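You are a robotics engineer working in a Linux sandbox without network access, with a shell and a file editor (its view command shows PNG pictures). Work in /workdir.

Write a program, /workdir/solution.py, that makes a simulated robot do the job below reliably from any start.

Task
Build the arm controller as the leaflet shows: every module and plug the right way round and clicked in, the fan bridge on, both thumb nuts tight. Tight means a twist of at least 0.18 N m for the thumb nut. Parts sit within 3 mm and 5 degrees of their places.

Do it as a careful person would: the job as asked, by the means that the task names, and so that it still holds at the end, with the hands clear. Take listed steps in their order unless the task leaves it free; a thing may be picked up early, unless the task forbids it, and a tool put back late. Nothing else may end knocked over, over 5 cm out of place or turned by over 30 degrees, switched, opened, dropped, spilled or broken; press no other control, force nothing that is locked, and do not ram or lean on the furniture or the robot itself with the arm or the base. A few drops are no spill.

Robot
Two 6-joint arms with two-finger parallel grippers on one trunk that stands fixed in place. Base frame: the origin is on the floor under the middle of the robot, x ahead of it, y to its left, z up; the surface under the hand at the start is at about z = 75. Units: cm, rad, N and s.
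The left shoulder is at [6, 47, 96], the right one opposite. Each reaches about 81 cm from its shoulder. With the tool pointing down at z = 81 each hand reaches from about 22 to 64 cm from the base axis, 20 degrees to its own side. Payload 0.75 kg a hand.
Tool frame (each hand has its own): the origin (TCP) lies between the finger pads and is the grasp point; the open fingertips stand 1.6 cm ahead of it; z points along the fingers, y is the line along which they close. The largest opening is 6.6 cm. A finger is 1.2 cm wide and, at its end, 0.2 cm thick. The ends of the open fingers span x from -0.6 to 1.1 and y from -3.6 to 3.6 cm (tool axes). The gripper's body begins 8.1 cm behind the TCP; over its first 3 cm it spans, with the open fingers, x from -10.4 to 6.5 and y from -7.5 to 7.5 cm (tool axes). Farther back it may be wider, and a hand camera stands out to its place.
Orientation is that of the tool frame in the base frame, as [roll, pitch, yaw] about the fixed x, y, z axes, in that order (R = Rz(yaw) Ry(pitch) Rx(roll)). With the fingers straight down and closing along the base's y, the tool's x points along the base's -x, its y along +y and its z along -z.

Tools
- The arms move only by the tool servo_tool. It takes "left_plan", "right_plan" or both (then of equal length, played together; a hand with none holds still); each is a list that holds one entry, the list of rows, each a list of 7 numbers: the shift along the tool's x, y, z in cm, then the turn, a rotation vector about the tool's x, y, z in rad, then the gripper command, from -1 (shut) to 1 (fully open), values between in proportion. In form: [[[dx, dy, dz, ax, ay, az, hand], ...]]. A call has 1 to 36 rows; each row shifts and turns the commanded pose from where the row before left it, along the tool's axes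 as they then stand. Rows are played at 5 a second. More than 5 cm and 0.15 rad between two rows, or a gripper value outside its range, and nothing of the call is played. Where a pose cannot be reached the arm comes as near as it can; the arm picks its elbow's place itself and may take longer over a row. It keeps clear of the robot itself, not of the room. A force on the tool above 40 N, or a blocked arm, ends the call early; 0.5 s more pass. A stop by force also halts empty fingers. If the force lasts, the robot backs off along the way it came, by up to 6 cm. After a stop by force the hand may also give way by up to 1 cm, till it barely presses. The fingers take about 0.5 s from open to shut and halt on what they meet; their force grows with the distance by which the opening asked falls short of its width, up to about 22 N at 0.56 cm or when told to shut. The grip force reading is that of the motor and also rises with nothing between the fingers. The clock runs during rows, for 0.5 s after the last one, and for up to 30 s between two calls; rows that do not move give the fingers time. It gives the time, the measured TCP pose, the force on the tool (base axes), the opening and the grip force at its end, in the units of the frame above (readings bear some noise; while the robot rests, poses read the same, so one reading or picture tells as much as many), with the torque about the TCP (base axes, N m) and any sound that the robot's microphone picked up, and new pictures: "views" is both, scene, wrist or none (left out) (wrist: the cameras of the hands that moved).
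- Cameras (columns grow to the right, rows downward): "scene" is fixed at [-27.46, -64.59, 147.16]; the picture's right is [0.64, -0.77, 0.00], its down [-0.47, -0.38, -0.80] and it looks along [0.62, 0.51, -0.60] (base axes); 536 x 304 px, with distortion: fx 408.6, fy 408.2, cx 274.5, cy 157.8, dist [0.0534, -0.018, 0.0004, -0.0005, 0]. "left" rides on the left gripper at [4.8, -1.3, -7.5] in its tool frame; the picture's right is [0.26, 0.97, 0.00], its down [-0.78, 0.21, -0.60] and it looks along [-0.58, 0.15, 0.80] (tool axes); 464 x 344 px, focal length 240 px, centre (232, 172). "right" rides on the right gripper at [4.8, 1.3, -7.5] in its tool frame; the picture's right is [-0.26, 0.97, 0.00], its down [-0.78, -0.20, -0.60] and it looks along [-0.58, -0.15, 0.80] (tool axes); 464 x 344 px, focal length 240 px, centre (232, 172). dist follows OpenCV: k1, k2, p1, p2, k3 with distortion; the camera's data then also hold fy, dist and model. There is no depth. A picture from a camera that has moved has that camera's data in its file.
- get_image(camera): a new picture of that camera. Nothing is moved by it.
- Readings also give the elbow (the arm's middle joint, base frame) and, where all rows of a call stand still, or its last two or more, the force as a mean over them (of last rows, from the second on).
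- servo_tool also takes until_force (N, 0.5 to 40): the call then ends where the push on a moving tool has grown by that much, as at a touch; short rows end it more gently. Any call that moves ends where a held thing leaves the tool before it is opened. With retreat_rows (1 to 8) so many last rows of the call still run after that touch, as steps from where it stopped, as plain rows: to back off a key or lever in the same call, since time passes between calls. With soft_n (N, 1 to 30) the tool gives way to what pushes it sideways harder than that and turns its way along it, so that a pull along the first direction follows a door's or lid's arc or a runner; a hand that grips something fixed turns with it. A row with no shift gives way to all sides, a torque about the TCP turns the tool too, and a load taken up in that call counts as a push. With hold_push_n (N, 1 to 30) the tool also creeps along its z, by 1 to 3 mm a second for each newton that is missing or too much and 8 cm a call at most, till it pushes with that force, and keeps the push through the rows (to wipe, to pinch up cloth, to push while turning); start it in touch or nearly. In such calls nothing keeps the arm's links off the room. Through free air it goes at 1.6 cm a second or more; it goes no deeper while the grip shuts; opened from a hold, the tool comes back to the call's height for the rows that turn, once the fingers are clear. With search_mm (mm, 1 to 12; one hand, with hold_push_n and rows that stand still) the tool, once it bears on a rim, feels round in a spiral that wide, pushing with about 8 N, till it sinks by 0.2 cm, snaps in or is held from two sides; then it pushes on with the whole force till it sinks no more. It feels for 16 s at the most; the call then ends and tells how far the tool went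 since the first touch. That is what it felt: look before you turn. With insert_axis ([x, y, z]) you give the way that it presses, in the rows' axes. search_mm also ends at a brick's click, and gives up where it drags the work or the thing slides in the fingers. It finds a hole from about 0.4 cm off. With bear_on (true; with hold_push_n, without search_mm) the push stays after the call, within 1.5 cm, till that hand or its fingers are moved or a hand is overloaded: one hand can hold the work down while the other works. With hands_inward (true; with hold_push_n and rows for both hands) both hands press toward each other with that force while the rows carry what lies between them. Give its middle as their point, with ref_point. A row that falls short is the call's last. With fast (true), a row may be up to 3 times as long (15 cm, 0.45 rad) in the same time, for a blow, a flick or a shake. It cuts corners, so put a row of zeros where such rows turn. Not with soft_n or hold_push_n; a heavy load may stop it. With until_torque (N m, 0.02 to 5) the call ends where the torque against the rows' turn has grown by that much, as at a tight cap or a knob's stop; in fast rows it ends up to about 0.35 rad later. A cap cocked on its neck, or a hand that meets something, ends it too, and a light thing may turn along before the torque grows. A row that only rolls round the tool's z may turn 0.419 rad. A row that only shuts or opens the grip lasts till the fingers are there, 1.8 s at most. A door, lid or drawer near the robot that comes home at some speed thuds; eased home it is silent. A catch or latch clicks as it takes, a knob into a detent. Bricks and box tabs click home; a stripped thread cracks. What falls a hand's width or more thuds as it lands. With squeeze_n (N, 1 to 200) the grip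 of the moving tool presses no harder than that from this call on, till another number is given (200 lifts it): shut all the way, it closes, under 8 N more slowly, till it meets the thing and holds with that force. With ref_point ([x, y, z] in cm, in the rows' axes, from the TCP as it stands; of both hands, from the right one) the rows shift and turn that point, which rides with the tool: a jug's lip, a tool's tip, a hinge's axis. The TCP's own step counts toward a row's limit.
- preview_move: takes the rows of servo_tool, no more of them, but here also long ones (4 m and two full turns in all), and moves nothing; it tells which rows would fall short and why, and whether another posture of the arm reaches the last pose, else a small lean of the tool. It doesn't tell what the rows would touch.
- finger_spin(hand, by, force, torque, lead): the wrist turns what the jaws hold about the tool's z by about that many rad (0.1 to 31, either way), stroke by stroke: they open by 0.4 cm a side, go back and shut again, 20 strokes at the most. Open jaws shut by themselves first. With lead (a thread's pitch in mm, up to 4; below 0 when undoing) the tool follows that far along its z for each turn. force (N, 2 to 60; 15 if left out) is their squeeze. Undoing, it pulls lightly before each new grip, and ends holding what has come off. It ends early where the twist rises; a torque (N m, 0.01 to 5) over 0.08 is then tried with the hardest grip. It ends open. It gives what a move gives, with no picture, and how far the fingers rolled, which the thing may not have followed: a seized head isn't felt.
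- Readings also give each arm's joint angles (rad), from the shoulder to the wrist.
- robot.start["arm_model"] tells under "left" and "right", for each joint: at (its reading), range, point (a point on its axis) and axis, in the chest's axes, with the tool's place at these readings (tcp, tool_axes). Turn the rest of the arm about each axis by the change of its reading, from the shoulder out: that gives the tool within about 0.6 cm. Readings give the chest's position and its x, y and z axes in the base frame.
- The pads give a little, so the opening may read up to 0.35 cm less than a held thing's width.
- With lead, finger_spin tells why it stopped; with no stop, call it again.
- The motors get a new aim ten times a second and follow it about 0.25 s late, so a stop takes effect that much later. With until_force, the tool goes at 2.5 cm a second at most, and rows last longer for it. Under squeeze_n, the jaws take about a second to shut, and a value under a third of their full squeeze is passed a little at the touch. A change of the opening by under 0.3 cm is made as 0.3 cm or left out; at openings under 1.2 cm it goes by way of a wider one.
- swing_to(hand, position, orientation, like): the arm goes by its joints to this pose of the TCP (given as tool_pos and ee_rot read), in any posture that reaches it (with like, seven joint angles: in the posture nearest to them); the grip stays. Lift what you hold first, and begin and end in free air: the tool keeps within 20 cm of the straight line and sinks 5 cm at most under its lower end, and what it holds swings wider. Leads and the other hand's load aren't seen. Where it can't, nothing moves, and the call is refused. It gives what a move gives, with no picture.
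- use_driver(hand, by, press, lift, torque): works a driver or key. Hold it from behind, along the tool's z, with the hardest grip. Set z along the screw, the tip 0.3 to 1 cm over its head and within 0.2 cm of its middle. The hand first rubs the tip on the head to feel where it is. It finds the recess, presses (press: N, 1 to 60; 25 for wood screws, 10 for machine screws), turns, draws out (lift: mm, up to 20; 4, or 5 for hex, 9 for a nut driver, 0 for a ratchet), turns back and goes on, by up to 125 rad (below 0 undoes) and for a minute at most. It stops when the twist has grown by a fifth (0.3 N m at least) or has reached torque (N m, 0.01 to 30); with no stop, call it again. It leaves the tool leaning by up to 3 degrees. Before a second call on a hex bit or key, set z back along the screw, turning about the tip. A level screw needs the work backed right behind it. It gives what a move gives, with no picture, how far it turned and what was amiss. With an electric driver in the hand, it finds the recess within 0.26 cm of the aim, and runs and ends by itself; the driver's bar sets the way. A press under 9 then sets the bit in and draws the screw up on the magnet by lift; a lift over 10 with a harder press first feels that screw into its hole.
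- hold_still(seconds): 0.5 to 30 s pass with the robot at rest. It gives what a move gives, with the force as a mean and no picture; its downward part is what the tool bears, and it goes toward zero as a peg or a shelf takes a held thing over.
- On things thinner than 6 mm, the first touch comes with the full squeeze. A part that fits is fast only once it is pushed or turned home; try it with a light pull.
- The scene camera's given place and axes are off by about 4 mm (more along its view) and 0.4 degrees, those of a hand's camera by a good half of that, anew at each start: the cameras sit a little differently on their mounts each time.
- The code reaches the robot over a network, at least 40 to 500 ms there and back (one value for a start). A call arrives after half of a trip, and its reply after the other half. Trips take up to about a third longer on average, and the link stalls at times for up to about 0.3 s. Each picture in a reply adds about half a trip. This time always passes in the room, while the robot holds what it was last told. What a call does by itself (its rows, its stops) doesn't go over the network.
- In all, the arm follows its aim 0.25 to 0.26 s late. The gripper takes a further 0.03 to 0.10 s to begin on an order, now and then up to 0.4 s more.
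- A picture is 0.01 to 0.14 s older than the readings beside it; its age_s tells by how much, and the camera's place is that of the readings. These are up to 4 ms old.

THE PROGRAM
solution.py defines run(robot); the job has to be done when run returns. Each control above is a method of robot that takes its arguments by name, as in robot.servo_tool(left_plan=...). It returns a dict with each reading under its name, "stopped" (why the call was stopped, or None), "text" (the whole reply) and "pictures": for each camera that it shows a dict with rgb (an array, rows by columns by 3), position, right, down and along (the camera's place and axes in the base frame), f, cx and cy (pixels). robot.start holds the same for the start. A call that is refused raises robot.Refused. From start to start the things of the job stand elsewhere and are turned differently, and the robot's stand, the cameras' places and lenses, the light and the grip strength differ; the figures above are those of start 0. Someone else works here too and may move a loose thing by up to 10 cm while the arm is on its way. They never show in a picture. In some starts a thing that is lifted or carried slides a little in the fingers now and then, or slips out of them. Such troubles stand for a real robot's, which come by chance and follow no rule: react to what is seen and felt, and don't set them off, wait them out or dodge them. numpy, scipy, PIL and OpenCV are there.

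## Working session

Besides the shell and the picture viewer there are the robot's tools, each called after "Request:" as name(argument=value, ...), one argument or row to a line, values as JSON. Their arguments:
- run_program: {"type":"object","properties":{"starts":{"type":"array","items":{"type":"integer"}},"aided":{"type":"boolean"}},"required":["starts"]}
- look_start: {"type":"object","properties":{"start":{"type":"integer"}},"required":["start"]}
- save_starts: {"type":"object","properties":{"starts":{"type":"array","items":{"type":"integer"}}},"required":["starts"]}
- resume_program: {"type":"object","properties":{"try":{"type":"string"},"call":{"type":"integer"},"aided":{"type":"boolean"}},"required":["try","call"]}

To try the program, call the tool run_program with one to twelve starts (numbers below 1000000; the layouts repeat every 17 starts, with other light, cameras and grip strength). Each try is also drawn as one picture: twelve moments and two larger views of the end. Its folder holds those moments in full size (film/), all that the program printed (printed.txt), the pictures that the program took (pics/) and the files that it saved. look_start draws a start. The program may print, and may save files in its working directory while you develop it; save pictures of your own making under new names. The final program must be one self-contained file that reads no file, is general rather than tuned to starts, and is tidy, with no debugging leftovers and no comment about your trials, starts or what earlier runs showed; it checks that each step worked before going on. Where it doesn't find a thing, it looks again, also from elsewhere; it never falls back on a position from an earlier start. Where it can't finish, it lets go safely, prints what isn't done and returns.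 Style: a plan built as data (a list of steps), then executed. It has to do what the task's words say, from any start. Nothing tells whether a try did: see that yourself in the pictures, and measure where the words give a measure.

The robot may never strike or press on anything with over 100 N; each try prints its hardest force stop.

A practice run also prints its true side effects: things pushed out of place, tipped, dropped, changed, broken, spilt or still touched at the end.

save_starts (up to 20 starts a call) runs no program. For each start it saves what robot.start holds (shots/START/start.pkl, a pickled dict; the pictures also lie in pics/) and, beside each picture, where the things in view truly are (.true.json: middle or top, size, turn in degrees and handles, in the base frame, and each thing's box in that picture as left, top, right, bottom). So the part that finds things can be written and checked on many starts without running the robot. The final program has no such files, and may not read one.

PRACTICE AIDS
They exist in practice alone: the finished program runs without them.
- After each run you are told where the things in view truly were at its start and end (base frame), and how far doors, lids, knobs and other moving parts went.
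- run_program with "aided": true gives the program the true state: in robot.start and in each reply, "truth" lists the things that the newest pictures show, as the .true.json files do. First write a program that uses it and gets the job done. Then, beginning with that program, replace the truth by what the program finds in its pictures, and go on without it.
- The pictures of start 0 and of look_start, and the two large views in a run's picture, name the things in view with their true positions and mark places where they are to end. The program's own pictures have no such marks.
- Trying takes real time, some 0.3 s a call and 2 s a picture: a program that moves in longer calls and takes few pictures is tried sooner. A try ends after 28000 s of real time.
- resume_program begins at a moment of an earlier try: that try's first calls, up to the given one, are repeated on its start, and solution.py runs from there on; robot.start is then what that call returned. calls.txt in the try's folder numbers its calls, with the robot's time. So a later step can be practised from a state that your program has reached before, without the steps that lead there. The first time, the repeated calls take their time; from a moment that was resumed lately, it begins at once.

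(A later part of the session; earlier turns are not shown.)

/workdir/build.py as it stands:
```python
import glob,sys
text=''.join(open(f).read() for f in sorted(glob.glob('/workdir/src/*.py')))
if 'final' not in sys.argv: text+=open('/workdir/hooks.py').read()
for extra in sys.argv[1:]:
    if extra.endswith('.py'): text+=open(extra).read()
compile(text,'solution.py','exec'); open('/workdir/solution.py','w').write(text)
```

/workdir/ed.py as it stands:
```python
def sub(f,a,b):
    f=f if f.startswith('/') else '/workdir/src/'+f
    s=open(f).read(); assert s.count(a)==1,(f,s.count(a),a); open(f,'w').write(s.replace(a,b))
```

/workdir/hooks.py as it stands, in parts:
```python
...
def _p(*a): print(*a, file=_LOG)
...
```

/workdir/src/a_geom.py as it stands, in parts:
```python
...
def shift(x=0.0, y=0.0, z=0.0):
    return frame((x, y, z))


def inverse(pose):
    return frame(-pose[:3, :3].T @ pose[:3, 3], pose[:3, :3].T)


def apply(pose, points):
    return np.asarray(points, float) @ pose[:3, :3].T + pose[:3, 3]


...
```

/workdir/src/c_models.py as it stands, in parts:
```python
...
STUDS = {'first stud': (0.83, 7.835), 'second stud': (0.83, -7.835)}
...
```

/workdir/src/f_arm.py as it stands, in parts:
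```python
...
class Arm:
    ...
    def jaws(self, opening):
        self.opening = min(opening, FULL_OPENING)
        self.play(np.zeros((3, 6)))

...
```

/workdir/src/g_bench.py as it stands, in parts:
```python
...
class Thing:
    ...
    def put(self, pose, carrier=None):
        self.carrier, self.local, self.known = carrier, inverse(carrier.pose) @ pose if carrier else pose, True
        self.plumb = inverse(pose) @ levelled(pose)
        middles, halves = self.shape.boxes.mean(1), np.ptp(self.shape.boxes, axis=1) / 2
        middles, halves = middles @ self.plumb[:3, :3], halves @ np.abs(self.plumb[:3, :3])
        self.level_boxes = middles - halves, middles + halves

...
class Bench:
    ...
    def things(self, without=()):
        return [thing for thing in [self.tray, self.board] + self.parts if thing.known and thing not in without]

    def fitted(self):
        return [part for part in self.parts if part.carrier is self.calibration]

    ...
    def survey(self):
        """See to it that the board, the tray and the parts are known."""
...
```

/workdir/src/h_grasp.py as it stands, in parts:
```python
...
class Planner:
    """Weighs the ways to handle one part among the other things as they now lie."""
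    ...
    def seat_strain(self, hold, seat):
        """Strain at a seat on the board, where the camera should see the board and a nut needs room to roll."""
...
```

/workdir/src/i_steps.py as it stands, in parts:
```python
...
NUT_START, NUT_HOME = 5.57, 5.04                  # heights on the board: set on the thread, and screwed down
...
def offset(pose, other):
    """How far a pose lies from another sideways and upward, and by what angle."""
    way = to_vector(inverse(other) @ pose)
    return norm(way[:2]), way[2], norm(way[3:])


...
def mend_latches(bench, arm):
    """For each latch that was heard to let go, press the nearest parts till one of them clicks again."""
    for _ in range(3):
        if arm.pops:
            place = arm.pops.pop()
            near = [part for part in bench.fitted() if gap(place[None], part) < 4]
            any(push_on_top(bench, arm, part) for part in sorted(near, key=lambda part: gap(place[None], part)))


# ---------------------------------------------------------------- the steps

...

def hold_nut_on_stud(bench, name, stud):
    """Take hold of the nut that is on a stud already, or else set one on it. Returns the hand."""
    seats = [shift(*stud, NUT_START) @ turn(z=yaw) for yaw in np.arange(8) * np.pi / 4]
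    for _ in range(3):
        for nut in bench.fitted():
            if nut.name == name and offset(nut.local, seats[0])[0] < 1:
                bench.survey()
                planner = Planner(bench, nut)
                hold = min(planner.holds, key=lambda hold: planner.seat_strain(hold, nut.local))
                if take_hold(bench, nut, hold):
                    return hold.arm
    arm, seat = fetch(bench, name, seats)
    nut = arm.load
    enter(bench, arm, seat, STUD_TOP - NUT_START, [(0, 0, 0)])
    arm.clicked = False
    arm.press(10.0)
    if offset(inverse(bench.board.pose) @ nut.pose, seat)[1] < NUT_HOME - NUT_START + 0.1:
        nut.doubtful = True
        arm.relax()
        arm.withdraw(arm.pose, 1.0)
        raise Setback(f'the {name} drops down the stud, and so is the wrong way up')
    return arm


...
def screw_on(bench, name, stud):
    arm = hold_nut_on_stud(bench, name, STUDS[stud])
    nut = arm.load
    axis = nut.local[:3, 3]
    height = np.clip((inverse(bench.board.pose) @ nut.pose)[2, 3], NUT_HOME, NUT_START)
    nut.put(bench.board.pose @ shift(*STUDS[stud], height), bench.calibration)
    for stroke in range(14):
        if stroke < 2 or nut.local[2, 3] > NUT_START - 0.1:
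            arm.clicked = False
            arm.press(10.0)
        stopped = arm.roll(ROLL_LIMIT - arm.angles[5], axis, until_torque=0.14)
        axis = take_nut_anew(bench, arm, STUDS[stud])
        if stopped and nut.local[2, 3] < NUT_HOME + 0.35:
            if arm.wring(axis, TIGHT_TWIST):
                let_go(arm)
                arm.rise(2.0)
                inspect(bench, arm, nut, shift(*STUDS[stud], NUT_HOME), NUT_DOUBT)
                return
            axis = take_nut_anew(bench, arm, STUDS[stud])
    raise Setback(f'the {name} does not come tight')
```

```bash
cd /workdir && tail -n 5 /tmp/f1.out; tail -n 5 /tmp/f2.out; grep -E "==|##|wring|settle|hunch|LOST|HOOK|Trace" /tmp/fk1/log.txt | cut -c1-160| head -50;  grep -E "==|##|wring|settle|hunch|LOST|HOOK|Trace" /tmp/fk2/log.txt | cut -c1-160 | head -40
```

```text
setback: the thumb nut is not to be seen in its place
setback: the thumb nut is not to be seen in its place
not done: the first thumb nut, the second thumb nut
cpu 125 looks 109
t 954 {} [('proc', 0), ('regu', 0), ('rela', 0), ('red ', 0), ('yell', 0), ('whit', 0), ('term', True), ('term', True), ('fan ', 0), ('thum', np.float64(41.5)), ('thum', 0)]
setback: the thumb nut drops down the stud, and so is the wrong way up
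setback: the thumb nut drops down the stud, and so is the wrong way up
not done: the second thumb nut
cpu 100 looks 84
t 988 {} [('proc', 0), ('regu', 0), ('rela', 0), ('red ', 0), ('yell', 0), ('whit', 0), ('term', 0), ('term', 0), ('fan ', 0), ('thum', np.float64(39.4)), ('thum', np.float64(32.0))]
== look_over_kit () t 0
== plug_in ('terminal plug', 'inner terminal') t 27
== plug_in ('terminal plug', 'outer terminal') t 73
## setback: the terminal plug slipped out of the fingers
    settle terminal plug 2 0.96 (array([28.03, -9.08, 76.08]), array([-1., -0.,  0.]))
    settle terminal plug 2 0.97 (array([29.77, -4.96, 76.08]), array([-1.,  0., -0.]))
    settle terminal plug 2 0.99 (array([29.78, -4.95, 76.5 ]), array([ 0., -0.,  1.]))
== lay_on_studs ('fan bridge',) t 288
== screw_on ('thumb nut', 'first stud') t 348
## setback: the thumb nut is not to be seen in its place
    settle thumb nut 3 0.99 (array([33.16, 18.08, 82.08]), array([ 0., -0.,  1.]))
## setback: the thumb nut is not to be seen in its place
    settle thumb nut 3 0.99 (array([33.23, 18.23, 82.08]), array([-0., -0.,  1.]))
## setback: the thumb nut is not to be seen in its place
    settle thumb nut 3 0.99 (array([33.22, 18.26, 82.08]), array([-0., -0.,  1.]))
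## setback: the thumb nut is not to be seen in its place
    settle thumb nut 3 0.99 (array([33.22, 18.28, 82.08]), array([-0.,  0.,  1.]))
## setback: the thumb nut is not to be seen in its place
    settle thumb nut 3 0.99 (array([33.22, 18.28, 82.08]), array([-0.,  0.,  1.]))
## setback: the thumb nut is not to be seen in its place
== draw_back () t 944
## not done: the first thumb nut, the second thumb nut
== look_over_kit () t 0
== lay_on_studs ('fan bridge',) t 46
## setback: the fan bridge slipped out of the fingers
    settle fan bridge 3 0.97 (array([52.  ,  4.99, 76.18]), array([ 0., -0.,  1.]))
== screw_on ('thumb nut', 'first stud') t 150
    wring True
== screw_on ('thumb nut', 'second stud') t 395
## setback: the thumb nut is not to be seen in its place
    settle thumb nut 3 0.99 (array([43.49, -3.28, 82.08]), array([ 0., -0.,  1.]))
## setback: the thumb nut drops down the stud, and so is the wrong way up
    settle thumb nut 2 0.99 (array([42.75, -9.95, 76.09]), array([-0., -0.,  1.]))
## setback: the thumb nut drops down the stud, and so is the wrong way up
    settle thumb nut 2 0.99 (array([42.76, -9.95, 76.08]), array([ 0., -0.,  1.]))
## setback: the thumb nut drops down the stud, and so is the wrong way up
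    settle thumb nut 2 0.99 (array([42.76, -9.95, 76.08]), array([-0.,  0.,  1.]))
## setback: the thumb nut drops down the stud, and so is the wrong way up
    settle thumb nut 2 0.99 (array([42.76, -9.95, 76.08]), array([-0.,  0.,  1.]))
## setback: the thumb nut drops down the stud, and so is the wrong way up
== draw_back () t 956
## not done: the second thumb nut
```

```bash
cd /workdir && python3 - <<'E'
from ed import sub
sub('i_steps.py','''    for _ in range(3):
        for nut in bench.fitted():
            if nut.name == name and offset(nut.local, seats[0])[0] < 1:
                bench.survey()
                planner = Planner(bench, nut)
                hold = min(planner.holds, key=lambda hold: planner.seat_strain(hold, nut.local))
''','''    for _ in range(3):
        bench.survey()
        for nut in bench.things():
            if nut.name == name and nut.upright and offset(nut.pose, bench.board.pose @ seats[0])[0] < 1:
                fix_on_stud(bench, nut, stud)
                planner = Planner(bench, nut)
                hold = min(planner.holds, key=lambda hold: planner.seat_strain(hold, nut.local))
''')
sub('i_steps.py','''def hold_nut_on_stud(''','''def fix_on_stud(bench, nut, stud):
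    height = np.clip((inverse(bench.board.pose) @ nut.pose)[2, 3], NUT_HOME, NUT_START)
    nut.put(bench.board.pose @ shift(*stud, height), bench.calibration)


def hold_nut_on_stud(''')
sub('i_steps.py','''    height = np.clip((inverse(bench.board.pose) @ nut.pose)[2, 3], NUT_HOME, NUT_START)
    nut.put(bench.board.pose @ shift(*STUDS[stud], height), bench.calibration)
''','''    fix_on_stud(bench, nut, STUDS[stud])
''')
E
cat > x4_drop.py <<'E'

# ---- development only: let a carried part fall now and then, to test the recovery
_move = Arm.move
def _dropping_move(arm, *goals, **k):
    rng = _S.setdefault('rng', np.random.default_rng(int(abs(arm.robot.start['left_tool_pos'][0] * 1000 + arm.robot.start['right_tool_pos'][1] * 77))))
    part = arm.load
    if part and len(goals) > 5 and _S.get('drops', 0) < 4 and part.name not in _S.setdefault('dropped', []) and rng.random() < _S.get('chance', 0.4):
        n = int(rng.integers(1, len(goals) - 1)); _S['drops'] = _S.get('drops', 0) + 1; _S['dropped'].append(part.name)
        _move(arm, *goals[:n], **k)
        _p('## TEST DROP', part.name, '%d/%d' % (n, len(goals)), 'at', apply(inverse(_S['bench'].board.pose), part.middle))
        arm.load = None; arm.jaws(arm.width + 1.5); arm.load = part; arm.jaws(0.0)
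        goals = goals[n:]
    return _move(arm, *goals, **k)
Arm.move = _dropping_move
E
python3 build.py x4_drop.py && export OMP_NUM_THREADS=1 && (timeout 400 python3 fake.py 1 "(32.7,10)" "()" 7 > /tmp/f1.out 2>&1 & timeout 400 python3 fake.py 2 "(42.7,5)" "()" 9 > /tmp/f2.out 2>&1; wait; tail -n 4 /tmp/f1.out; tail -n 4 /tmp/f2.out;  grep -E "==|##|wring|settle|hunch|LOST|HOOK|Trace" /tmp/fk1/log.txt /tmp/fk2/log.txt | cut -c1-160| head -60)
```

```text
setback: the thumb nut is not to be seen in its place
not done: the first thumb nut, the second thumb nut
cpu 95 looks 77
t 644 {} [('proc', 0), ('regu', 0), ('rela', 0), ('red ', 0), ('yell', 0), ('whit', 0), ('term', True), ('term', True), ('fan ', 0), ('thum', np.float64(40.1)), ('thum', 0)]
setback: the thumb nut slipped out of the fingers
not done: the first thumb nut, the second thumb nut
cpu 125 looks 72
t 636 {} [('proc', 0), ('regu', 0), ('rela', 0), ('red ', 0), ('yell', 0), ('whit', 0), ('term', 0), ('term', 0), ('fan ', 0), ('thum', np.float64(40.0)), ('thum', 0)]
/tmp/fk1/log.txt:== look_over_kit () t 0
/tmp/fk1/log.txt:== plug_in ('terminal plug', 'inner terminal') t 27
/tmp/fk1/log.txt:## TEST DROP terminal plug 4/9 at [-2.48 -9.    5.52]
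/tmp/fk1/log.txt:## setback: the terminal plug slipped out of the fingers
/tmp/fk1/log.txt:    settle terminal plug 3 0.98 (array([30.25,  0.99, 78.2 ]), array([-0.  ,  0.01,  1.  ]))
/tmp/fk1/log.txt:== plug_in ('terminal plug', 'outer terminal') t 119
/tmp/fk1/log.txt:== lay_on_studs ('fan bridge',) t 172
/tmp/fk1/log.txt:== screw_on ('thumb nut', 'first stud') t 221
/tmp/fk1/log.txt:## setback: the thumb nut is not to be seen in its place
/tmp/fk1/log.txt:    settle thumb nut 3 0.99 (array([33.17, 18.09, 82.08]), array([ 0., -0.,  1.]))
/tmp/fk1/log.txt:## setback: the thumb nut is not to be seen in its place
/tmp/fk1/log.txt:    settle thumb nut 3 0.97 (array([33.08, 18.15, 82.04]), array([ 0., -0.,  1.]))
/tmp/fk1/log.txt:## setback: the thumb nut is not to be seen in its place
/tmp/fk1/log.txt:    settle thumb nut 3 0.97 (array([32.99, 18.25, 82.05]), array([0., 0., 1.]))
/tmp/fk1/log.txt:## setback: the thumb nut is not to be seen in its place
/tmp/fk1/log.txt:    settle thumb nut 3 0.97 (array([32.89, 18.33, 82.05]), array([0., 0., 1.]))
/tmp/fk1/log.txt:## setback: the thumb nut is not to be seen in its place
/tmp/fk1/log.txt:    settle thumb nut 3 0.97 (array([32.79, 18.42, 82.05]), array([0., 0., 1.]))
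/tmp/fk1/log.txt:## setback: the thumb nut is not to be seen in its place
/tmp/fk1/log.txt:== draw_back () t 634
/tmp/fk1/log.txt:## not done: the first thumb nut, the second thumb nut
/tmp/fk2/log.txt:== look_over_kit () t 0
/tmp/fk2/log.txt:== lay_on_studs ('fan bridge',) t 46
/tmp/fk2/log.txt:## TEST DROP fan bridge 5/10 at [4.46 0.   7.98]
/tmp/fk2/log.txt:## setback: the fan bridge slipped out of the fingers
/tmp/fk2/log.txt:    hunches [('terminal plug', np.float32(0.59), [41.9, -1.4, 78.2]), ('fan bridge', np.float32(0.53), [46.8, 4.5, 78.0]), ('regulator', np.flo
/tmp/fk2/log.txt:    settle fan bridge 3 0.98 (array([47.17,  5.  , 78.33]), array([0., 0., 1.]))
/tmp/fk2/log.txt:== screw_on ('thumb nut', 'first stud') t 150
/tmp/fk2/log.txt:## setback: the thumb nut is not to be seen in its place
/tmp/fk2/log.txt:    settle thumb nut 3 0.99 (array([43.15, 13.08, 82.08]), array([ 0., -0.,  1.]))
/tmp/fk2/log.txt:## setback: the thumb nut is not to be seen in its place
/tmp/fk2/log.txt:    settle thumb nut 3 0.97 (array([43.04, 13.16, 82.05]), array([0., 0., 1.]))
/tmp/fk2/log.txt:## setback: the thumb nut is not to be seen in its place
/tmp/fk2/log.txt:    settle thumb nut 3 0.97 (array([42.93, 13.24, 82.05]), array([0., 0., 1.]))
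/tmp/fk2/log.txt:## setback: the thumb nut is not to be seen in its place
/tmp/fk2/log.txt:    settle thumb nut 3 0.97 (array([42.81, 13.33, 82.05]), array([ 0., -0.,  1.]))
/tmp/fk2/log.txt:## setback: the thumb nut is not to be seen in its place
/tmp/fk2/log.txt:    settle thumb nut 3 0.97 (array([42.7 , 13.42, 82.05]), array([ 0., -0.,  1.]))
/tmp/fk2/log.txt:## TEST DROP thumb nut 7/14 at [0.47 8.09 7.88]
/tmp/fk2/log.txt:## setback: the thumb nut slipped out of the fingers
/tmp/fk2/log.txt:== draw_back () t 627
/tmp/fk2/log.txt:## not done: the first thumb nut, the second thumb nut
```

Request:
run_program(
  starts=[4,11,14,15,16,17,20,22,24,26],
)

```text
start 4: the program ran to its end; ended at 494 s after 285 calls; force stops 0; side effects: none; picture: runs/031_start4/film.png
truly, at the start (base frame, cm): fan bridge middle [53.2, 10.0, 76.2], turned -90.0 degrees; processor module middle [51.5, 28.0, 76.3], turned -90.0 degrees; regulator module middle [52.5, -4.0, 76.4], turned -90.0 degrees; relay middle [52.5, -11.0, 76.6], turned -90.0 degrees; driver module middle [45.0, 23.5, 76.5], turned -90.0 degrees; driver module middle [45.0, 30.5, 76.5], turned -90.0 degrees; driver module middle [38.5, 23.5, 76.5], turned -90.0 degrees; terminal plug middle [38.0, -3.5, 76.5], turned -90.0 degrees; terminal plug middle [38.0, -10.5, 76.5], turned -90.0 degrees; thumb nut middle [45.2, -3.5, 76.1], turned -90.0 degrees; thumb nut middle [45.2, -10.5, 76.1], turned -90.0 degrees; controller board middle [42.7, 10.0, 78.4], turned -90.0 degrees; antistatic work tray middle [45.5, 10.0, 75.5], turned -90.0 degrees; motor power cord middle [66.3, 29.2, 75.8]; barrel power plug middle [67.0, 9.7, 76.1], turned -124.0 degrees; controller leaflet middle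 [50.2, -40.6, 88.3], turned -97.0 degrees
truly, at the end (base frame, cm): fan bridge middle [53.2, 10.0, 76.2], turned -90.0 degrees; processor module middle [45.2, 13.6, 78.1], turned -91.0 degrees; regulator module middle [50.0, 3.4, 76.7], turned -50.0 degrees; relay middle [52.5, -11.0, 76.6], turned -90.0 degrees; driver module middle [45.0, 23.5, 76.5], turned -90.0 degrees; driver module middle [45.0, 30.5, 76.5], turned -90.0 degrees; driver module middle [38.5, 23.5, 76.5], turned -90.0 degrees; terminal plug middle [38.0, -3.5, 76.5], turned -90.0 degrees; terminal plug middle [38.0, -10.5, 76.5], turned -90.0 degrees; thumb nut middle [45.2, -3.5, 76.1], turned -90.0 degrees; thumb nut middle [45.2, -10.5, 76.1], turned -90.0 degrees; controller leaflet middle [50.2, -40.7, 88.3], turned -97.0 degrees; motor power cord middle [66.3, 29.2, 75.8]; controller board middle [42.6, 10.0, 78.4], turned -90.0 degrees; antistatic work tray middle [45.5, 10.0, 75.5], turned -90.0 degrees
truly, parts that move: bench power switch turns from -10 (shut) to 10 (open) degrees: 10 at the start, 10 to 10 on the way, 10 at the end
setback: the processor slipped out of the fingers
setback: the regulator slipped out of the fingers
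setback: the fingers do not get down beside the regulator
setback: the fingers do not get down beside the regulator
setback: the fingers do not get down beside the regulator
setback: the fingers do not get down beside the regulator
setback: the fingers do not get down beside the regulator
not done: the regulator, the relay, the BASE driver, the LIFT driver, the GRIP driver, the inner terminal plug, the outer terminal plug, the fan bridge, the first thumb nut, the second thumb nut
cpu 103 looks 52

start 11: the program ran to its end; ended at 635 s after 408 calls; force stops 1, the hardest at 40 N; side effects: none; picture: runs/031_start11/film.png
truly, at the start (base frame, cm): fan bridge middle [48.2, 10.0, 76.2], turned -90.0 degrees; processor module middle [46.5, 28.0, 76.3], turned -90.0 degrees; regulator module middle [47.5, -4.0, 76.4], turned -90.0 degrees; relay middle [47.5, -11.0, 76.6], turned -90.0 degrees; driver module middle [40.0, 23.5, 76.5], turned -90.0 degrees; driver module middle [40.0, 30.5, 76.5], turned -90.0 degrees; driver module middle [33.5, 23.5, 76.5], turned -90.0 degrees; terminal plug middle [33.0, -3.5, 76.5], turned -90.0 degrees; terminal plug middle [33.0, -10.5, 76.5], turned -90.0 degrees; thumb nut middle [40.2, -3.5, 76.1], turned -90.0 degrees; thumb nut middle [40.2, -10.5, 76.1], turned -90.0 degrees; controller board middle [37.7, 10.0, 78.4], turned -90.0 degrees; antistatic work tray middle [40.5, 10.0, 75.5], turned -90.0 degrees; motor power cord middle [61.3, 29.2, 75.8]; controller leaflet middle [48.5, -39.2, 88.3], turned -102.0 degrees; barrel power plug middle [62.0, 9.7, 76.1], turned -124.0 degrees
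truly, at the end (base frame, cm): fan bridge middle [48.2, 10.0, 76.2], turned -90.0 degrees; processor module middle [40.3, 13.5, 78.1], turned -90.0 degrees; regulator module middle [40.3, 7.7, 78.1], turned -91.0 degrees; relay middle [41.3, 3.3, 78.3], turned -90.0 degrees; driver module middle [37.7, 20.3, 76.5], turned -90.0 degrees; driver module middle [40.0, 30.5, 76.5], turned -90.0 degrees; driver module middle [33.5, 23.5, 76.5], turned -90.0 degrees; terminal plug middle [33.0, -3.6, 76.5], turned -90.0 degrees; terminal plug middle [33.0, -10.5, 76.5], turned -90.0 degrees; thumb nut middle [40.2, -3.5, 76.1], turned -90.0 degrees; thumb nut middle [40.2, -10.5, 76.1], turned -90.0 degrees; controller leaflet middle [48.5, -39.2, 88.3], turned -102.0 degrees; motor power cord middle [61.3, 29.2, 75.8]; controller board middle [37.7, 9.9, 78.4], turned -90.0 degrees; antistatic work tray middle [40.5, 10.0, 75.5], turned -90.0 degrees; motor power adapter middle [69.7, 49.4, 79.9], turned -90.0 degrees
setback: the red driver slipped out of the fingers
setback: the fingers do not get down beside the red driver
setback: the fingers do not get down beside the red driver
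setback: the fingers do not get down beside the red driver
setback: the fingers do not get down beside the red driver
setback: the left arm was stopped: stopped in row 3 (left hand): the force on the tool passed its limit at 40 N (the readings are from after the stop); the commanded pose is now the measured one
not done: the BASE driver, the LIFT driver, the GRIP driver, the inner terminal plug, the outer terminal plug, the fan bridge, the first thumb nut, the second thumb nut
cpu 81 looks 59

start 14: the program ran to its end; ended at 1299 s after 723 calls; force stops 1, the hardest at 40 N; side effects: wc driver c on the floor; ball orange was pushed out of place; ball white was pushed out of place; picture: runs/031_start14/film.png
truly, at the start (base frame, cm): fan bridge middle [43.2, 20.0, 76.2], turned -90.0 degrees; processor module middle [41.5, 38.0, 76.3], turned -90.0 degrees; regulator module middle [42.5, 6.0, 76.4], turned -90.0 degrees; relay middle [42.5, -1.0, 76.6], turned -90.0 degrees; driver module middle [35.0, 33.5, 76.5], turned -90.0 degrees; driver module middle [35.0, 40.5, 76.5], turned -90.0 degrees; driver module middle [28.5, 33.5, 76.5], turned -90.0 degrees; terminal plug middle [28.0, 6.5, 76.5], turned -90.0 degrees; terminal plug middle [28.0, -0.5, 76.5], turned -90.0 degrees; thumb nut middle [35.2, 6.5, 76.1], turned -90.0 degrees; thumb nut middle [35.2, -0.5, 76.1], turned -90.0 degrees; controller board middle [32.7, 20.0, 78.4], turned -90.0 degrees; antistatic work tray middle [35.5, 20.0, 75.5], turned -90.0 degrees; table tennis ball middle [63.7, -3.0, 81.6], turned -90.0 degrees; motor power cord middle [56.3, 39.2, 75.8]; controller leaflet middle [43.4, -29.2, 88.3], turned -102.0 degrees
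truly, at the end (base frame, cm): fan bridge middle [43.2, 20.0, 76.2], turned -90.0 degrees; processor module middle [35.3, 23.6, 78.1], turned -90.0 degrees; regulator module middle [35.3, 17.8, 78.1], turned -90.0 degrees; relay middle [36.3, 13.4, 78.3], turned -91.0 degrees; driver module middle [30.2, 25.4, 78.2], turned -90.0 degrees; terminal plug middle [28.0, 6.5, 76.5], turned -90.0 degrees; terminal plug middle [28.0, -0.5, 76.5], turned -90.0 degrees; thumb nut middle [35.2, 6.5, 76.1], turned -90.0 degrees; thumb nut middle [35.2, -0.5, 76.1], turned -90.0 degrees; controller leaflet middle [47.2, -30.0, 88.3], turned -109.0 degrees; motor power cord middle [57.3, 38.3, 75.8]; controller board middle [32.7, 20.0, 78.4], turned -90.0 degrees; antistatic work tray middle [35.5, 20.0, 75.5], turned -90.0 degrees; barrel power plug middle [58.9, 18.1, 76.1], turned -125.0 degrees; barrel power jack middle [61.5, 16.3, 76.0], turned -124.0 degrees; small plastic cup middle [72.5, -30.0, 77.2], turned -90.0 degrees
truly, parts that move: bench power switch turns from -10 (shut) to 10 (open) degrees: 10 at the start, 10 to 10 on the way, 10 at the end
setback: the red driver slipped out of the fingers
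setback: the yellow driver slipped out of the fingers
setback: the white driver slipped out of the fingers
setback: the fingers do not get down beside the white driver
setback: the fingers do not get down beside the white driver
setback: the fingers missed the white driver
setback: no white driver is to be found within reach
setback: the right arm was stopped: stopped in row 21 (right hand): the force on the tool passed its limit at 40 N (the readings are from after the stop); the commanded pose is now the measured one
not done: the GRIP driver, the inner terminal plug, the outer terminal plug, the fan bridge, the first thumb nut, the second thumb nut
cpu 247 looks 124

start 15: the program ran to its end; ended at 1840 s after 1291 calls; force stops 0; side effects: none; picture: runs/031_start15/film.png
truly, at the start (base frame, cm): fan bridge middle [48.2, 10.0, 76.2], turned -90.0 degrees; processor module middle [46.5, 28.0, 76.3], turned -90.0 degrees; regulator module middle [47.5, -4.0, 76.4], turned -90.0 degrees; relay middle [47.5, -11.0, 76.6], turned -90.0 degrees; driver module middle [40.0, 23.5, 76.5], turned -90.0 degrees; driver module middle [40.0, 30.5, 76.5], turned -90.0 degrees; driver module middle [33.5, 23.5, 76.5], turned -90.0 degrees; terminal plug middle [33.0, -3.5, 76.5], turned -90.0 degrees; terminal plug middle [33.0, -10.5, 76.5], turned -90.0 degrees; thumb nut middle [40.2, -3.5, 76.1], turned -90.0 degrees; thumb nut middle [40.2, -10.5, 76.1], turned -90.0 degrees; controller board middle [37.7, 10.0, 78.4], turned -90.0 degrees; antistatic work tray middle [40.5, 10.0, 75.5], turned -90.0 degrees; motor power cord middle [61.3, 29.2, 75.8]; controller leaflet middle [48.4, -39.2, 88.3], turned -102.0 degrees; barrel power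 plug middle [62.0, 9.7, 76.1], turned -124.0 degrees
truly, at the end (base frame, cm): fan bridge middle [38.5, 9.9, 80.8], turned -90.0 degrees; processor module middle [40.2, 13.5, 78.1], turned -90.0 degrees; driver module middle [35.1, 15.3, 78.2], turned -90.0 degrees; driver module middle [35.1, 11.6, 78.2], turned -90.0 degrees; driver module middle [35.1, 7.9, 78.2], turned -90.0 degrees; terminal plug middle [36.8, 4.3, 78.2], turned -90.0 degrees; terminal plug middle [33.3, 3.7, 78.2], turned -90.0 degrees; thumb nut middle [38.3, 17.8, 81.1], turned -77.0 degrees; thumb nut middle [38.4, 2.1, 81.1], turned 21.0 degrees; controller leaflet middle [48.4, -39.2, 88.3], turned -102.0 degrees; motor power cord middle [61.3, 29.2, 75.8]; controller board middle [37.6, 9.9, 78.4], turned -90.0 degrees; antistatic work tray middle [40.6, 10.0, 75.5], turned -90.0 degrees; motor power adapter middle [69.7, 49.4, 79.9], turned -90.0 degrees; barrel power plug middle [62.0, 9.7, 76.1], turned -124.0 degrees
truly, parts that move: bench power switch turns from -10 (shut) to 10 (open) degrees: 10 at the start, 10 to 10 on the way, 10 at the end
setback: the relay slipped out of the fingers
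setback: the red driver slipped out of the fingers
setback: the terminal plug slipped out of the fingers
the controller is built
cpu 116 looks 124

start 16: the program ran to its end; ended at 4504 s after 1229 calls; force stops 0; side effects: wc regulator on the floor; picture: runs/031_start16/film.png
truly, at the start (base frame, cm): fan bridge middle [53.2, 5.0, 76.2], turned -90.0 degrees; processor module middle [51.5, 23.0, 76.3], turned -90.0 degrees; regulator module middle [52.5, -9.0, 76.4], turned -90.0 degrees; relay middle [52.5, -16.0, 76.6], turned -90.0 degrees; driver module middle [45.0, 18.5, 76.5], turned -90.0 degrees; driver module middle [45.0, 25.5, 76.5], turned -90.0 degrees; driver module middle [38.5, 18.5, 76.5], turned -90.0 degrees; terminal plug middle [38.0, -8.5, 76.5], turned -90.0 degrees; terminal plug middle [38.0, -15.5, 76.5], turned -90.0 degrees; thumb nut middle [45.2, -8.5, 76.1], turned -90.0 degrees; thumb nut middle [45.2, -15.5, 76.1], turned -90.0 degrees; controller board middle [42.7, 5.0, 78.4], turned -90.0 degrees; antistatic work tray middle [45.5, 5.0, 75.5], turned -90.0 degrees; controller leaflet middle [53.4, -44.2, 88.3], turned -102.0 degrees
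truly, at the end (base frame, cm): fan bridge middle [53.2, 5.0, 76.2], turned -90.0 degrees; processor module middle [52.1, 23.6, 76.6], turned -45.0 degrees; relay middle [52.5, -16.0, 76.6], turned -90.0 degrees; driver module middle [45.0, 18.5, 76.5], turned -90.0 degrees; driver module middle [45.0, 25.5, 76.5], turned -90.0 degrees; thumb nut middle [45.2, -8.5, 76.1], turned -90.0 degrees; thumb nut middle [45.2, -15.5, 76.1], turned -90.0 degrees; motor power cord middle [66.3, 24.2, 75.8]; antistatic work tray middle [45.5, 5.0, 75.5], turned -90.0 degrees; controller board middle [42.5, 5.1, 78.4], turned -89.0 degrees; controller leaflet middle [53.4, -44.2, 88.3], turned -102.0 degrees; computer power cord middle [83.6, 29.5, 76.2]; computer power plug middle [84.8, 14.2, 75.8], turned -168.0 degrees; single-board computer middle [83.9, 9.4, 75.8], turned -78.0 degrees; motor power adapter middle [74.7, 44.4, 79.9], turned -90.0 degrees; white return wire middle [73.8, -7.3, 75.4]
truly, parts that move: bench power switch turns from -10 (shut) to 10 (open) degrees: 10 at the start, 10 to 10 on the way, 10 at the end
setback: the regulator slipped out of the fingers
setback: no grip brings the regulator to its place
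setback: the fingers missed the regulator
setback: no regulator is to be found within reach
setback: no regulator is to be found within reach
dev time cap
cpu 1992 looks 326

start 17: the program ran to its end; ended at 1175 s after 479 calls; force stops 0; side effects: none; picture: runs/031_start17/film.png
truly, at the start (base frame, cm): fan bridge middle [48.2, 5.0, 76.2], turned -90.0 degrees; processor module middle [46.5, 23.0, 76.3], turned -90.0 degrees; regulator module middle [47.5, -9.0, 76.4], turned -90.0 degrees; relay middle [47.5, -16.0, 76.6], turned -90.0 degrees; driver module middle [40.0, 18.5, 76.5], turned -90.0 degrees; driver module middle [40.0, 25.5, 76.5], turned -90.0 degrees; driver module middle [33.5, 18.5, 76.5], turned -90.0 degrees; terminal plug middle [33.0, -8.5, 76.5], turned -90.0 degrees; terminal plug middle [33.0, -15.5, 76.5], turned -90.0 degrees; thumb nut middle [40.2, -8.5, 76.1], turned -90.0 degrees; thumb nut middle [40.2, -15.5, 76.1], turned -90.0 degrees; controller board middle [37.7, 5.0, 78.4], turned -90.0 degrees; antistatic work tray middle [40.5, 5.0, 75.5], turned -90.0 degrees; controller leaflet middle [44.8, -45.0, 88.3], turned -100.0 degrees; motor power cord middle [61.3, 24.2, 75.8]; barrel power plug middle [62.0, 4.7, 76.1], turned -124.0 degrees
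truly, at the end (base frame, cm): fan bridge middle [48.2, 5.0, 76.2], turned -90.0 degrees; processor module middle [48.0, 12.2, 76.7], turned -45.0 degrees; regulator module middle [45.6, 1.6, 76.8], turned -43.0 degrees; relay middle [47.5, -16.0, 76.6], turned -90.0 degrees; driver module middle [40.0, 18.5, 76.5], turned -90.0 degrees; driver module middle [40.0, 25.5, 76.5], turned -90.0 degrees; driver module middle [33.5, 18.5, 76.5], turned -90.0 degrees; terminal plug middle [33.0, -8.5, 76.5], turned -90.0 degrees; terminal plug middle [33.0, -15.5, 76.5], turned -90.0 degrees; thumb nut middle [40.2, -8.5, 76.1], turned -90.0 degrees; thumb nut middle [40.2, -15.5, 76.1], turned -90.0 degrees; controller leaflet middle [46.3, -49.7, 88.3], turned -107.0 degrees; motor power cord middle [61.3, 24.2, 75.8]; motor power adapter middle [69.7, 44.4, 79.9], turned -90.0 degrees; table tennis ball middle [68.7, -18.0, 81.6], turned -90.0 degrees; small plastic cup middle [68.7, -18.0, 77.4], turned -90.0 degrees
truly, parts that move: tool box clasp turns from 0 (shut) to 80 (open) degrees: 0 at the start, 0 to 0 on the way, 0 at the end
setback: the regulator slipped out of the fingers
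setback: the fingers missed the regulator
setback: the fingers do not get down beside the regulator
setback: the fingers do not get down beside the regulator
setback: the fingers do not get down beside the regulator
setback: the fingers do not get down beside the regulator
not done: the regulator, the relay, the BASE driver, the LIFT driver, the GRIP driver, the inner terminal plug, the outer terminal plug, the fan bridge, the first thumb nut, the second thumb nut
cpu 469 looks 103

start 20: the program ran to its end; ended at 1706 s after 1131 calls; force stops 0; side effects: none; picture: runs/031_start20/film.png
truly, at the start (base frame, cm): fan bridge middle [43.2, 5.0, 76.2], turned -90.0 degrees; processor module middle [41.5, 23.0, 76.3], turned -90.0 degrees; regulator module middle [42.5, -9.0, 76.4], turned -90.0 degrees; relay middle [42.5, -16.0, 76.6], turned -90.0 degrees; driver module middle [35.0, 18.5, 76.5], turned -90.0 degrees; driver module middle [35.0, 25.5, 76.5], turned -90.0 degrees; driver module middle [28.5, 18.5, 76.5], turned -90.0 degrees; terminal plug middle [28.0, -8.5, 76.5], turned -90.0 degrees; terminal plug middle [28.0, -15.5, 76.5], turned -90.0 degrees; thumb nut middle [35.2, -8.5, 76.1], turned -90.0 degrees; thumb nut middle [35.2, -15.5, 76.1], turned -90.0 degrees; controller board middle [32.7, 5.0, 78.4], turned -90.0 degrees; antistatic work tray middle [35.5, 5.0, 75.5], turned -90.0 degrees; motor power cord middle [56.3, 24.2, 75.8]; controller leaflet middle [43.9, -44.9, 88.3], turned -99.0 degrees; table tennis ball middle [63.7, -18.0, 81.6], turned -90.0 degrees
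truly, at the end (base frame, cm): fan bridge middle [33.6, 4.8, 80.8], turned -90.0 degrees; processor module middle [35.3, 8.5, 78.1], turned -90.0 degrees; driver module middle [30.2, 10.3, 78.2], turned -89.0 degrees; driver module middle [30.2, 6.6, 78.2], turned -90.0 degrees; driver module middle [30.2, 2.9, 78.2], turned -90.0 degrees; terminal plug middle [28.4, -1.3, 78.2], turned -90.0 degrees; terminal plug middle [31.9, -0.7, 78.2], turned -90.0 degrees; thumb nut middle [33.4, 12.7, 81.1], turned 70.0 degrees; thumb nut middle [33.6, -2.9, 81.1], turned -21.0 degrees; controller leaflet middle [43.9, -44.9, 88.3], turned -99.0 degrees; table tennis ball middle [63.7, -18.0, 81.6], turned -90.0 degrees; motor power cord middle [56.3, 24.2, 75.8]; small plastic cup middle [63.7, -18.0, 77.4], turned -90.0 degrees; ball tray middle [61.0, -49.0, 76.4], turned -90.0 degrees; small plastic cup middle [72.5, -45.0, 77.2], turned -90.0 degrees
truly, parts that move: bench power switch turns from -10 (shut) to 10 (open) degrees: 10 at the start, 10 to 10 on the way, 10 at the end
setback: the red driver slipped out of the fingers
setback: the white driver slipped out of the fingers
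setback: the thumb nut slipped out of the fingers
the controller is built
cpu 165 looks 122

start 22: the program ran to its end; ended at 4501 s after 3370 calls; force stops 0; side effects: none; picture: runs/031_start22/film.png
truly, at the start (base frame, cm): fan bridge middle [38.2, 10.0, 76.2], turned -90.0 degrees; processor module middle [36.5, 28.0, 76.3], turned -90.0 degrees; regulator module middle [37.5, -4.0, 76.4], turned -90.0 degrees; relay middle [37.5, -11.0, 76.6], turned -90.0 degrees; driver module middle [30.0, 23.5, 76.5], turned -90.0 degrees; driver module middle [30.0, 30.5, 76.5], turned -90.0 degrees; driver module middle [23.5, 23.5, 76.5], turned -90.0 degrees; terminal plug middle [23.0, -3.5, 76.5], turned -90.0 degrees; terminal plug middle [23.0, -10.5, 76.5], turned -90.0 degrees; thumb nut middle [30.2, -3.5, 76.1], turned -90.0 degrees; thumb nut middle [30.2, -10.5, 76.1], turned -90.0 degrees; controller board middle [27.7, 10.0, 78.4], turned -90.0 degrees; antistatic work tray middle [30.5, 10.0, 75.5], turned -90.0 degrees; table tennis ball middle [58.7, -13.0, 81.6], turned -90.0 degrees; small plastic cup middle [58.7, -13.0, 77.4], turned -90.0 degrees; taped wire joint middle [54.1, 4.6, 75.5], turned -104.0 degrees
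truly, at the end (base frame, cm): fan bridge middle [38.3, 10.1, 76.2], turned -90.0 degrees; processor module middle [30.4, 13.6, 78.1], turned -90.0 degrees; regulator module middle [30.4, 7.8, 78.1], turned -90.0 degrees; relay middle [31.4, 3.4, 78.3], turned -90.0 degrees; driver module middle [25.3, 15.4, 78.2], turned -90.0 degrees; driver module middle [25.3, 11.7, 78.2], turned -90.0 degrees; driver module middle [25.3, 8.0, 78.2], turned -90.0 degrees; terminal plug middle [38.5, -8.0, 76.1], turned 90.0 degrees; terminal plug middle [27.0, 4.4, 78.2], turned -90.0 degrees; thumb nut middle [30.3, -3.5, 76.1], turned -90.0 degrees; thumb nut middle [30.3, -10.5, 76.1], turned -90.0 degrees; taped wire joint middle [54.1, 4.6, 75.5], turned -104.0 degrees; small plastic cup middle [58.7, -13.0, 77.4], turned -90.0 degrees; table tennis ball middle [58.7, -13.0, 81.6], turned -90.0 degrees; white return wire middle [58.8, -2.3, 75.4]; antistatic work tray middle [30.6, 10.0, 75.5], turned -90.0 degrees
truly, parts that move: bench power switch turns from -10 (shut) to 10 (open) degrees: 10 at the start, 10 to 10 on the way, 10 at the end
setback: the regulator slipped out of the fingers
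setback: the relay slipped out of the fingers
setback: the white driver slipped out of the fingers
setback: the terminal plug slipped out of the fingers
setback: the fingers missed the terminal plug
setback: no grip brings the terminal plug to its place
setback: no grip brings the terminal plug to its place
setback: no grip brings the terminal plug to its place
setback: no grip brings the terminal plug to its place
setback: no grip brings the terminal plug to its place
dev time cap
cpu 529 looks 393

start 24: the program ran to its end; ended at 4501 s after 3044 calls; force stops 0; side effects: none; picture: runs/031_start24/film.png
truly, at the start (base frame, cm): fan bridge middle [43.2, 15.0, 76.2], turned -90.0 degrees; processor module middle [41.5, 33.0, 76.3], turned -90.0 degrees; regulator module middle [42.5, 1.0, 76.4], turned -90.0 degrees; relay middle [42.5, -6.0, 76.6], turned -90.0 degrees; driver module middle [35.0, 28.5, 76.5], turned -90.0 degrees; driver module middle [28.5, 28.5, 76.5], turned -90.0 degrees; terminal plug middle [28.0, 1.5, 76.5], turned -90.0 degrees; terminal plug middle [28.0, -5.5, 76.5], turned -90.0 degrees; thumb nut middle [35.2, 1.5, 76.1], turned -90.0 degrees; thumb nut middle [35.2, -5.5, 76.1], turned -90.0 degrees; motor power cord middle [56.3, 34.2, 75.8]; controller board middle [32.7, 15.0, 78.4], turned -90.0 degrees; bench power switch middle [57.5, 55.0, 78.1], turned to 10.0 degrees (shut -10.0, open 10.0); antistatic work tray middle [35.5, 15.0, 75.5], turned -90.0 degrees; motor power adapter middle [64.7, 54.4, 79.9], turned -90.0 degrees; table tennis ball middle [63.7, -8.0, 81.6], turned -90.0 degrees
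truly, at the end (base frame, cm): fan bridge middle [43.2, 15.0, 76.2], turned -90.0 degrees; processor module middle [35.3, 18.6, 78.1], turned -91.0 degrees; regulator module middle [35.3, 12.8, 78.1], turned -90.0 degrees; relay middle [36.3, 8.4, 78.3], turned -92.0 degrees; driver module middle [30.2, 20.4, 78.2], turned -91.0 degrees; driver module middle [37.6, 30.0, 76.3], turned -1.0 degrees; driver module middle [28.5, 28.5, 76.5], turned -90.0 degrees; terminal plug middle [28.0, 1.5, 76.5], turned -90.0 degrees; terminal plug middle [28.0, -5.5, 76.5], turned -90.0 degrees; thumb nut middle [35.2, 1.5, 76.1], turned -90.0 degrees; thumb nut middle [35.2, -5.5, 76.1], turned -90.0 degrees; antistatic work tray middle [35.5, 15.0, 75.5], turned -90.0 degrees; controller board middle [32.7, 15.0, 78.4], turned -90.0 degrees; motor power cord middle [56.3, 34.2, 75.8]; controller leaflet middle [43.4, -34.2, 88.3], turned -102.0 degrees; computer power cord middle [73.6, 39.5, 76.2]
truly, parts that move: bench power switch turns from -10 (shut) to 10 (open) degrees: 10 at the start, 10 to 10 on the way, 10 at the end
setback: the regulator slipped out of the fingers
setback: the yellow driver slipped out of the fingers
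setback: no grip brings the yellow driver to its place
setback: no grip brings the yellow driver to its place
setback: no grip brings the yellow driver to its place
setback: no grip brings the yellow driver to its place
dev time cap
cpu 331 looks 280

start 26: the program ran to its end; ended at 1669 s after 1211 calls; force stops 1, the hardest at 41 N; side effects: none; picture: runs/031_start26/film.png
truly, at the start (base frame, cm): fan bridge middle [43.2, 10.0, 76.2], turned -90.0 degrees; processor module middle [41.5, 28.0, 76.3], turned -90.0 degrees; regulator module middle [42.5, -4.0, 76.4], turned -90.0 degrees; relay middle [42.5, -11.0, 76.6], turned -90.0 degrees; driver module middle [35.0, 23.5, 76.5], turned -90.0 degrees; driver module middle [35.0, 30.5, 76.5], turned -90.0 degrees; driver module middle [28.5, 23.5, 76.5], turned -90.0 degrees; terminal plug middle [28.0, -10.5, 76.5], turned -90.0 degrees; thumb nut middle [35.2, -3.5, 76.1], turned -90.0 degrees; thumb nut middle [35.2, -10.5, 76.1], turned -90.0 degrees; controller board middle [32.7, 10.0, 78.4], turned -90.0 degrees; antistatic work tray middle [35.5, 10.0, 75.5], turned -90.0 degrees; motor power cord middle [56.3, 29.2, 75.8]; table tennis ball middle [63.7, -13.0, 81.6], turned -90.0 degrees; controller leaflet middle [43.4, -39.2, 88.3], turned -102.0 degrees; small plastic cup middle [63.7, -13.0, 77.4], turned -90.0 degrees
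truly, at the end (base frame, cm): fan bridge middle [33.6, 9.9, 80.8], turned 91.0 degrees; processor module middle [35.3, 13.6, 78.1], turned -89.0 degrees; driver module middle [30.2, 15.4, 78.2], turned -90.0 degrees; thumb nut middle [33.5, 17.8, 81.1], turned 72.0 degrees; controller leaflet middle [43.4, -39.2, 88.3], turned -102.0 degrees; motor power cord middle [56.3, 29.2, 75.8]; motor power adapter middle [64.7, 49.4, 79.9], turned -90.0 degrees; ball tray middle [61.0, -44.0, 76.4], turned -90.0 degrees; controller board middle [32.7, 10.0, 78.4], turned -90.0 degrees; antistatic work tray middle [35.5, 10.0, 75.5], turned -90.0 degrees; barrel power plug middle [57.0, 9.7, 76.1], turned -124.0 degrees; small plastic cup middle [72.5, -40.0, 77.2], turned -90.0 degrees; computer power cord middle [73.6, 34.5, 76.2]; barrel power jack middle [59.6, 7.9, 76.0], turned -124.0 degrees
truly, parts that move: bench power switch turns from -10 (shut) to 10 (open) degrees: 10 at the start, 10 to 10 on the way, 10 at the end
setback: the regulator has not clicked home
setback: the yellow driver slipped out of the fingers
setback: the thumb nut slipped out of the fingers
the controller is built
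cpu 124 looks 112
```

```bash
cd /workdir; grep -l -i -E "left the|no longer|slipped|out of the" runs/0[0-2]*/log.txt runs/0[0-2]*/printed.txt 2>/dev/null | tr '\n' ' '; echo; grep -h -o -E "stopped in row[^']*" runs/*/log.txt | sed -E 's/[0-9]+/N/g' | sort | uniq -c | sort -rn | cut -c1-220; grep -H -E "held|gone|lost" runs/*/log.txt | cut -c1-220 | head -20
```

```text
runs/025_start6/log.txt runs/027_start105/log.txt runs/027_start6/log.txt runs/028_start0/log.txt runs/028_start1/log.txt runs/028_start5/log.txt runs/028_start9/log.txt runs/029_start0/log.txt runs/029_start13/log.txt runs/029_start5/log.txt runs/025_start6/printed.txt runs/027_start105/printed.txt runs/027_start6/printed.txt runs/028_start0/printed.txt runs/028_start1/printed.txt runs/028_start5/printed.txt runs/028_start9/printed.txt runs/029_start0/printed.txt runs/029_start13/printed.txt runs/029_start5/printed.txt 
     28 stopped in row N (left hand): the torque grew by the amount asked; the commanded pose is now the measured one
     21 stopped in row N (right hand): the torque grew by the amount asked; the commanded pose is now the measured one
      8 stopped in row N (left hand): the held thing left the tool; the commanded pose is now the measured one
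      5 stopped in row N (left hand): the force on the tool passed its limit at N N (the readings are from after the stop); the commanded pose is now the measured one
      4 stopped in row N (right hand): the held thing left the tool; the commanded pose is now the measured one
      2 stopped in row N (right hand): the force on the tool passed its limit at N N (the readings are from after the stop); the commanded pose is now the measured one
runs/025_start6/log.txt:      ! 471 ["left joints allow a turn about the tool's z of: [3.316, -2.618]", 'stopped in row 7 (left hand): the held thing left the tool; the commanded pose is now the measured one'] F [-1.9  1
runs/025_start6/log.txt:      ! 673 ["left joints allow a turn about the tool's z of: [5.585, -0.349]", 'stopped in row 6 (left hand): the held thing left the tool; the commanded pose is now the measured one'] F [-0.6 -0
runs/025_start6/log.txt:      ! 820 ["left joints allow a turn about the tool's z of: [4.014, -1.92]", 'stopped in row 6 (left hand): the held thing left the tool; the commanded pose is now the measured one'] F [-2.   2.
runs/027_start6/log.txt:      ! 449 ['stopped in row 6 (right hand): the held thing left the tool; the commanded pose is now the measured one'] F [ 1.5  2.  -3.2] T 0.02
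runs/028_start0/log.txt:      ! 85 ['stopped in row 4 (right hand): the held thing left the tool; the commanded pose is now the measured one'] F [ 0.9  0.9 -2. ] T -0.03
runs/028_start5/log.txt:      ! 740 ['stopped in row 5 (left hand): the held thing left the tool; the commanded pose is now the measured one'] F [ 0.3  0.5 -2.7] T 0.03
runs/029_start0/log.txt:      ! 739 ['stopped in row 13 (left hand): the held thing left the tool; the commanded pose is now the measured one'] F [-2.2  2.1  3. ] T 0.0
runs/029_start0/log.txt:      ! 811 ['stopped in row 6 (left hand): the held thing left the tool; the commanded pose is now the measured one'] F [-3.   2.7  0.4] T -0.04
runs/029_start0/log.txt:      ! 924 ['stopped in row 7 (right hand): the held thing left the tool; the commanded pose is now the measured one'] F [0.6 1.2 0.5] T 0.01
runs/029_start13/log.txt:      ! 878 ['stopped in row 7 (left hand): the held thing left the tool; the commanded pose is now the measured one'] F [-0.8 -0.5  0.4] T 0.08
runs/029_start5/log.txt:      ! 893 ['stopped in row 11 (left hand): the held thing left the tool; the commanded pose is now the measured one'] F [-1.7  2.1  6.3] T 0.04
runs/029_start5/log.txt:      ! 1170 ['stopped in row 14 (right hand): the held thing left the tool; the commanded pose is now the measured one'] F [0.5 0.6 3.2] T -0.01
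```

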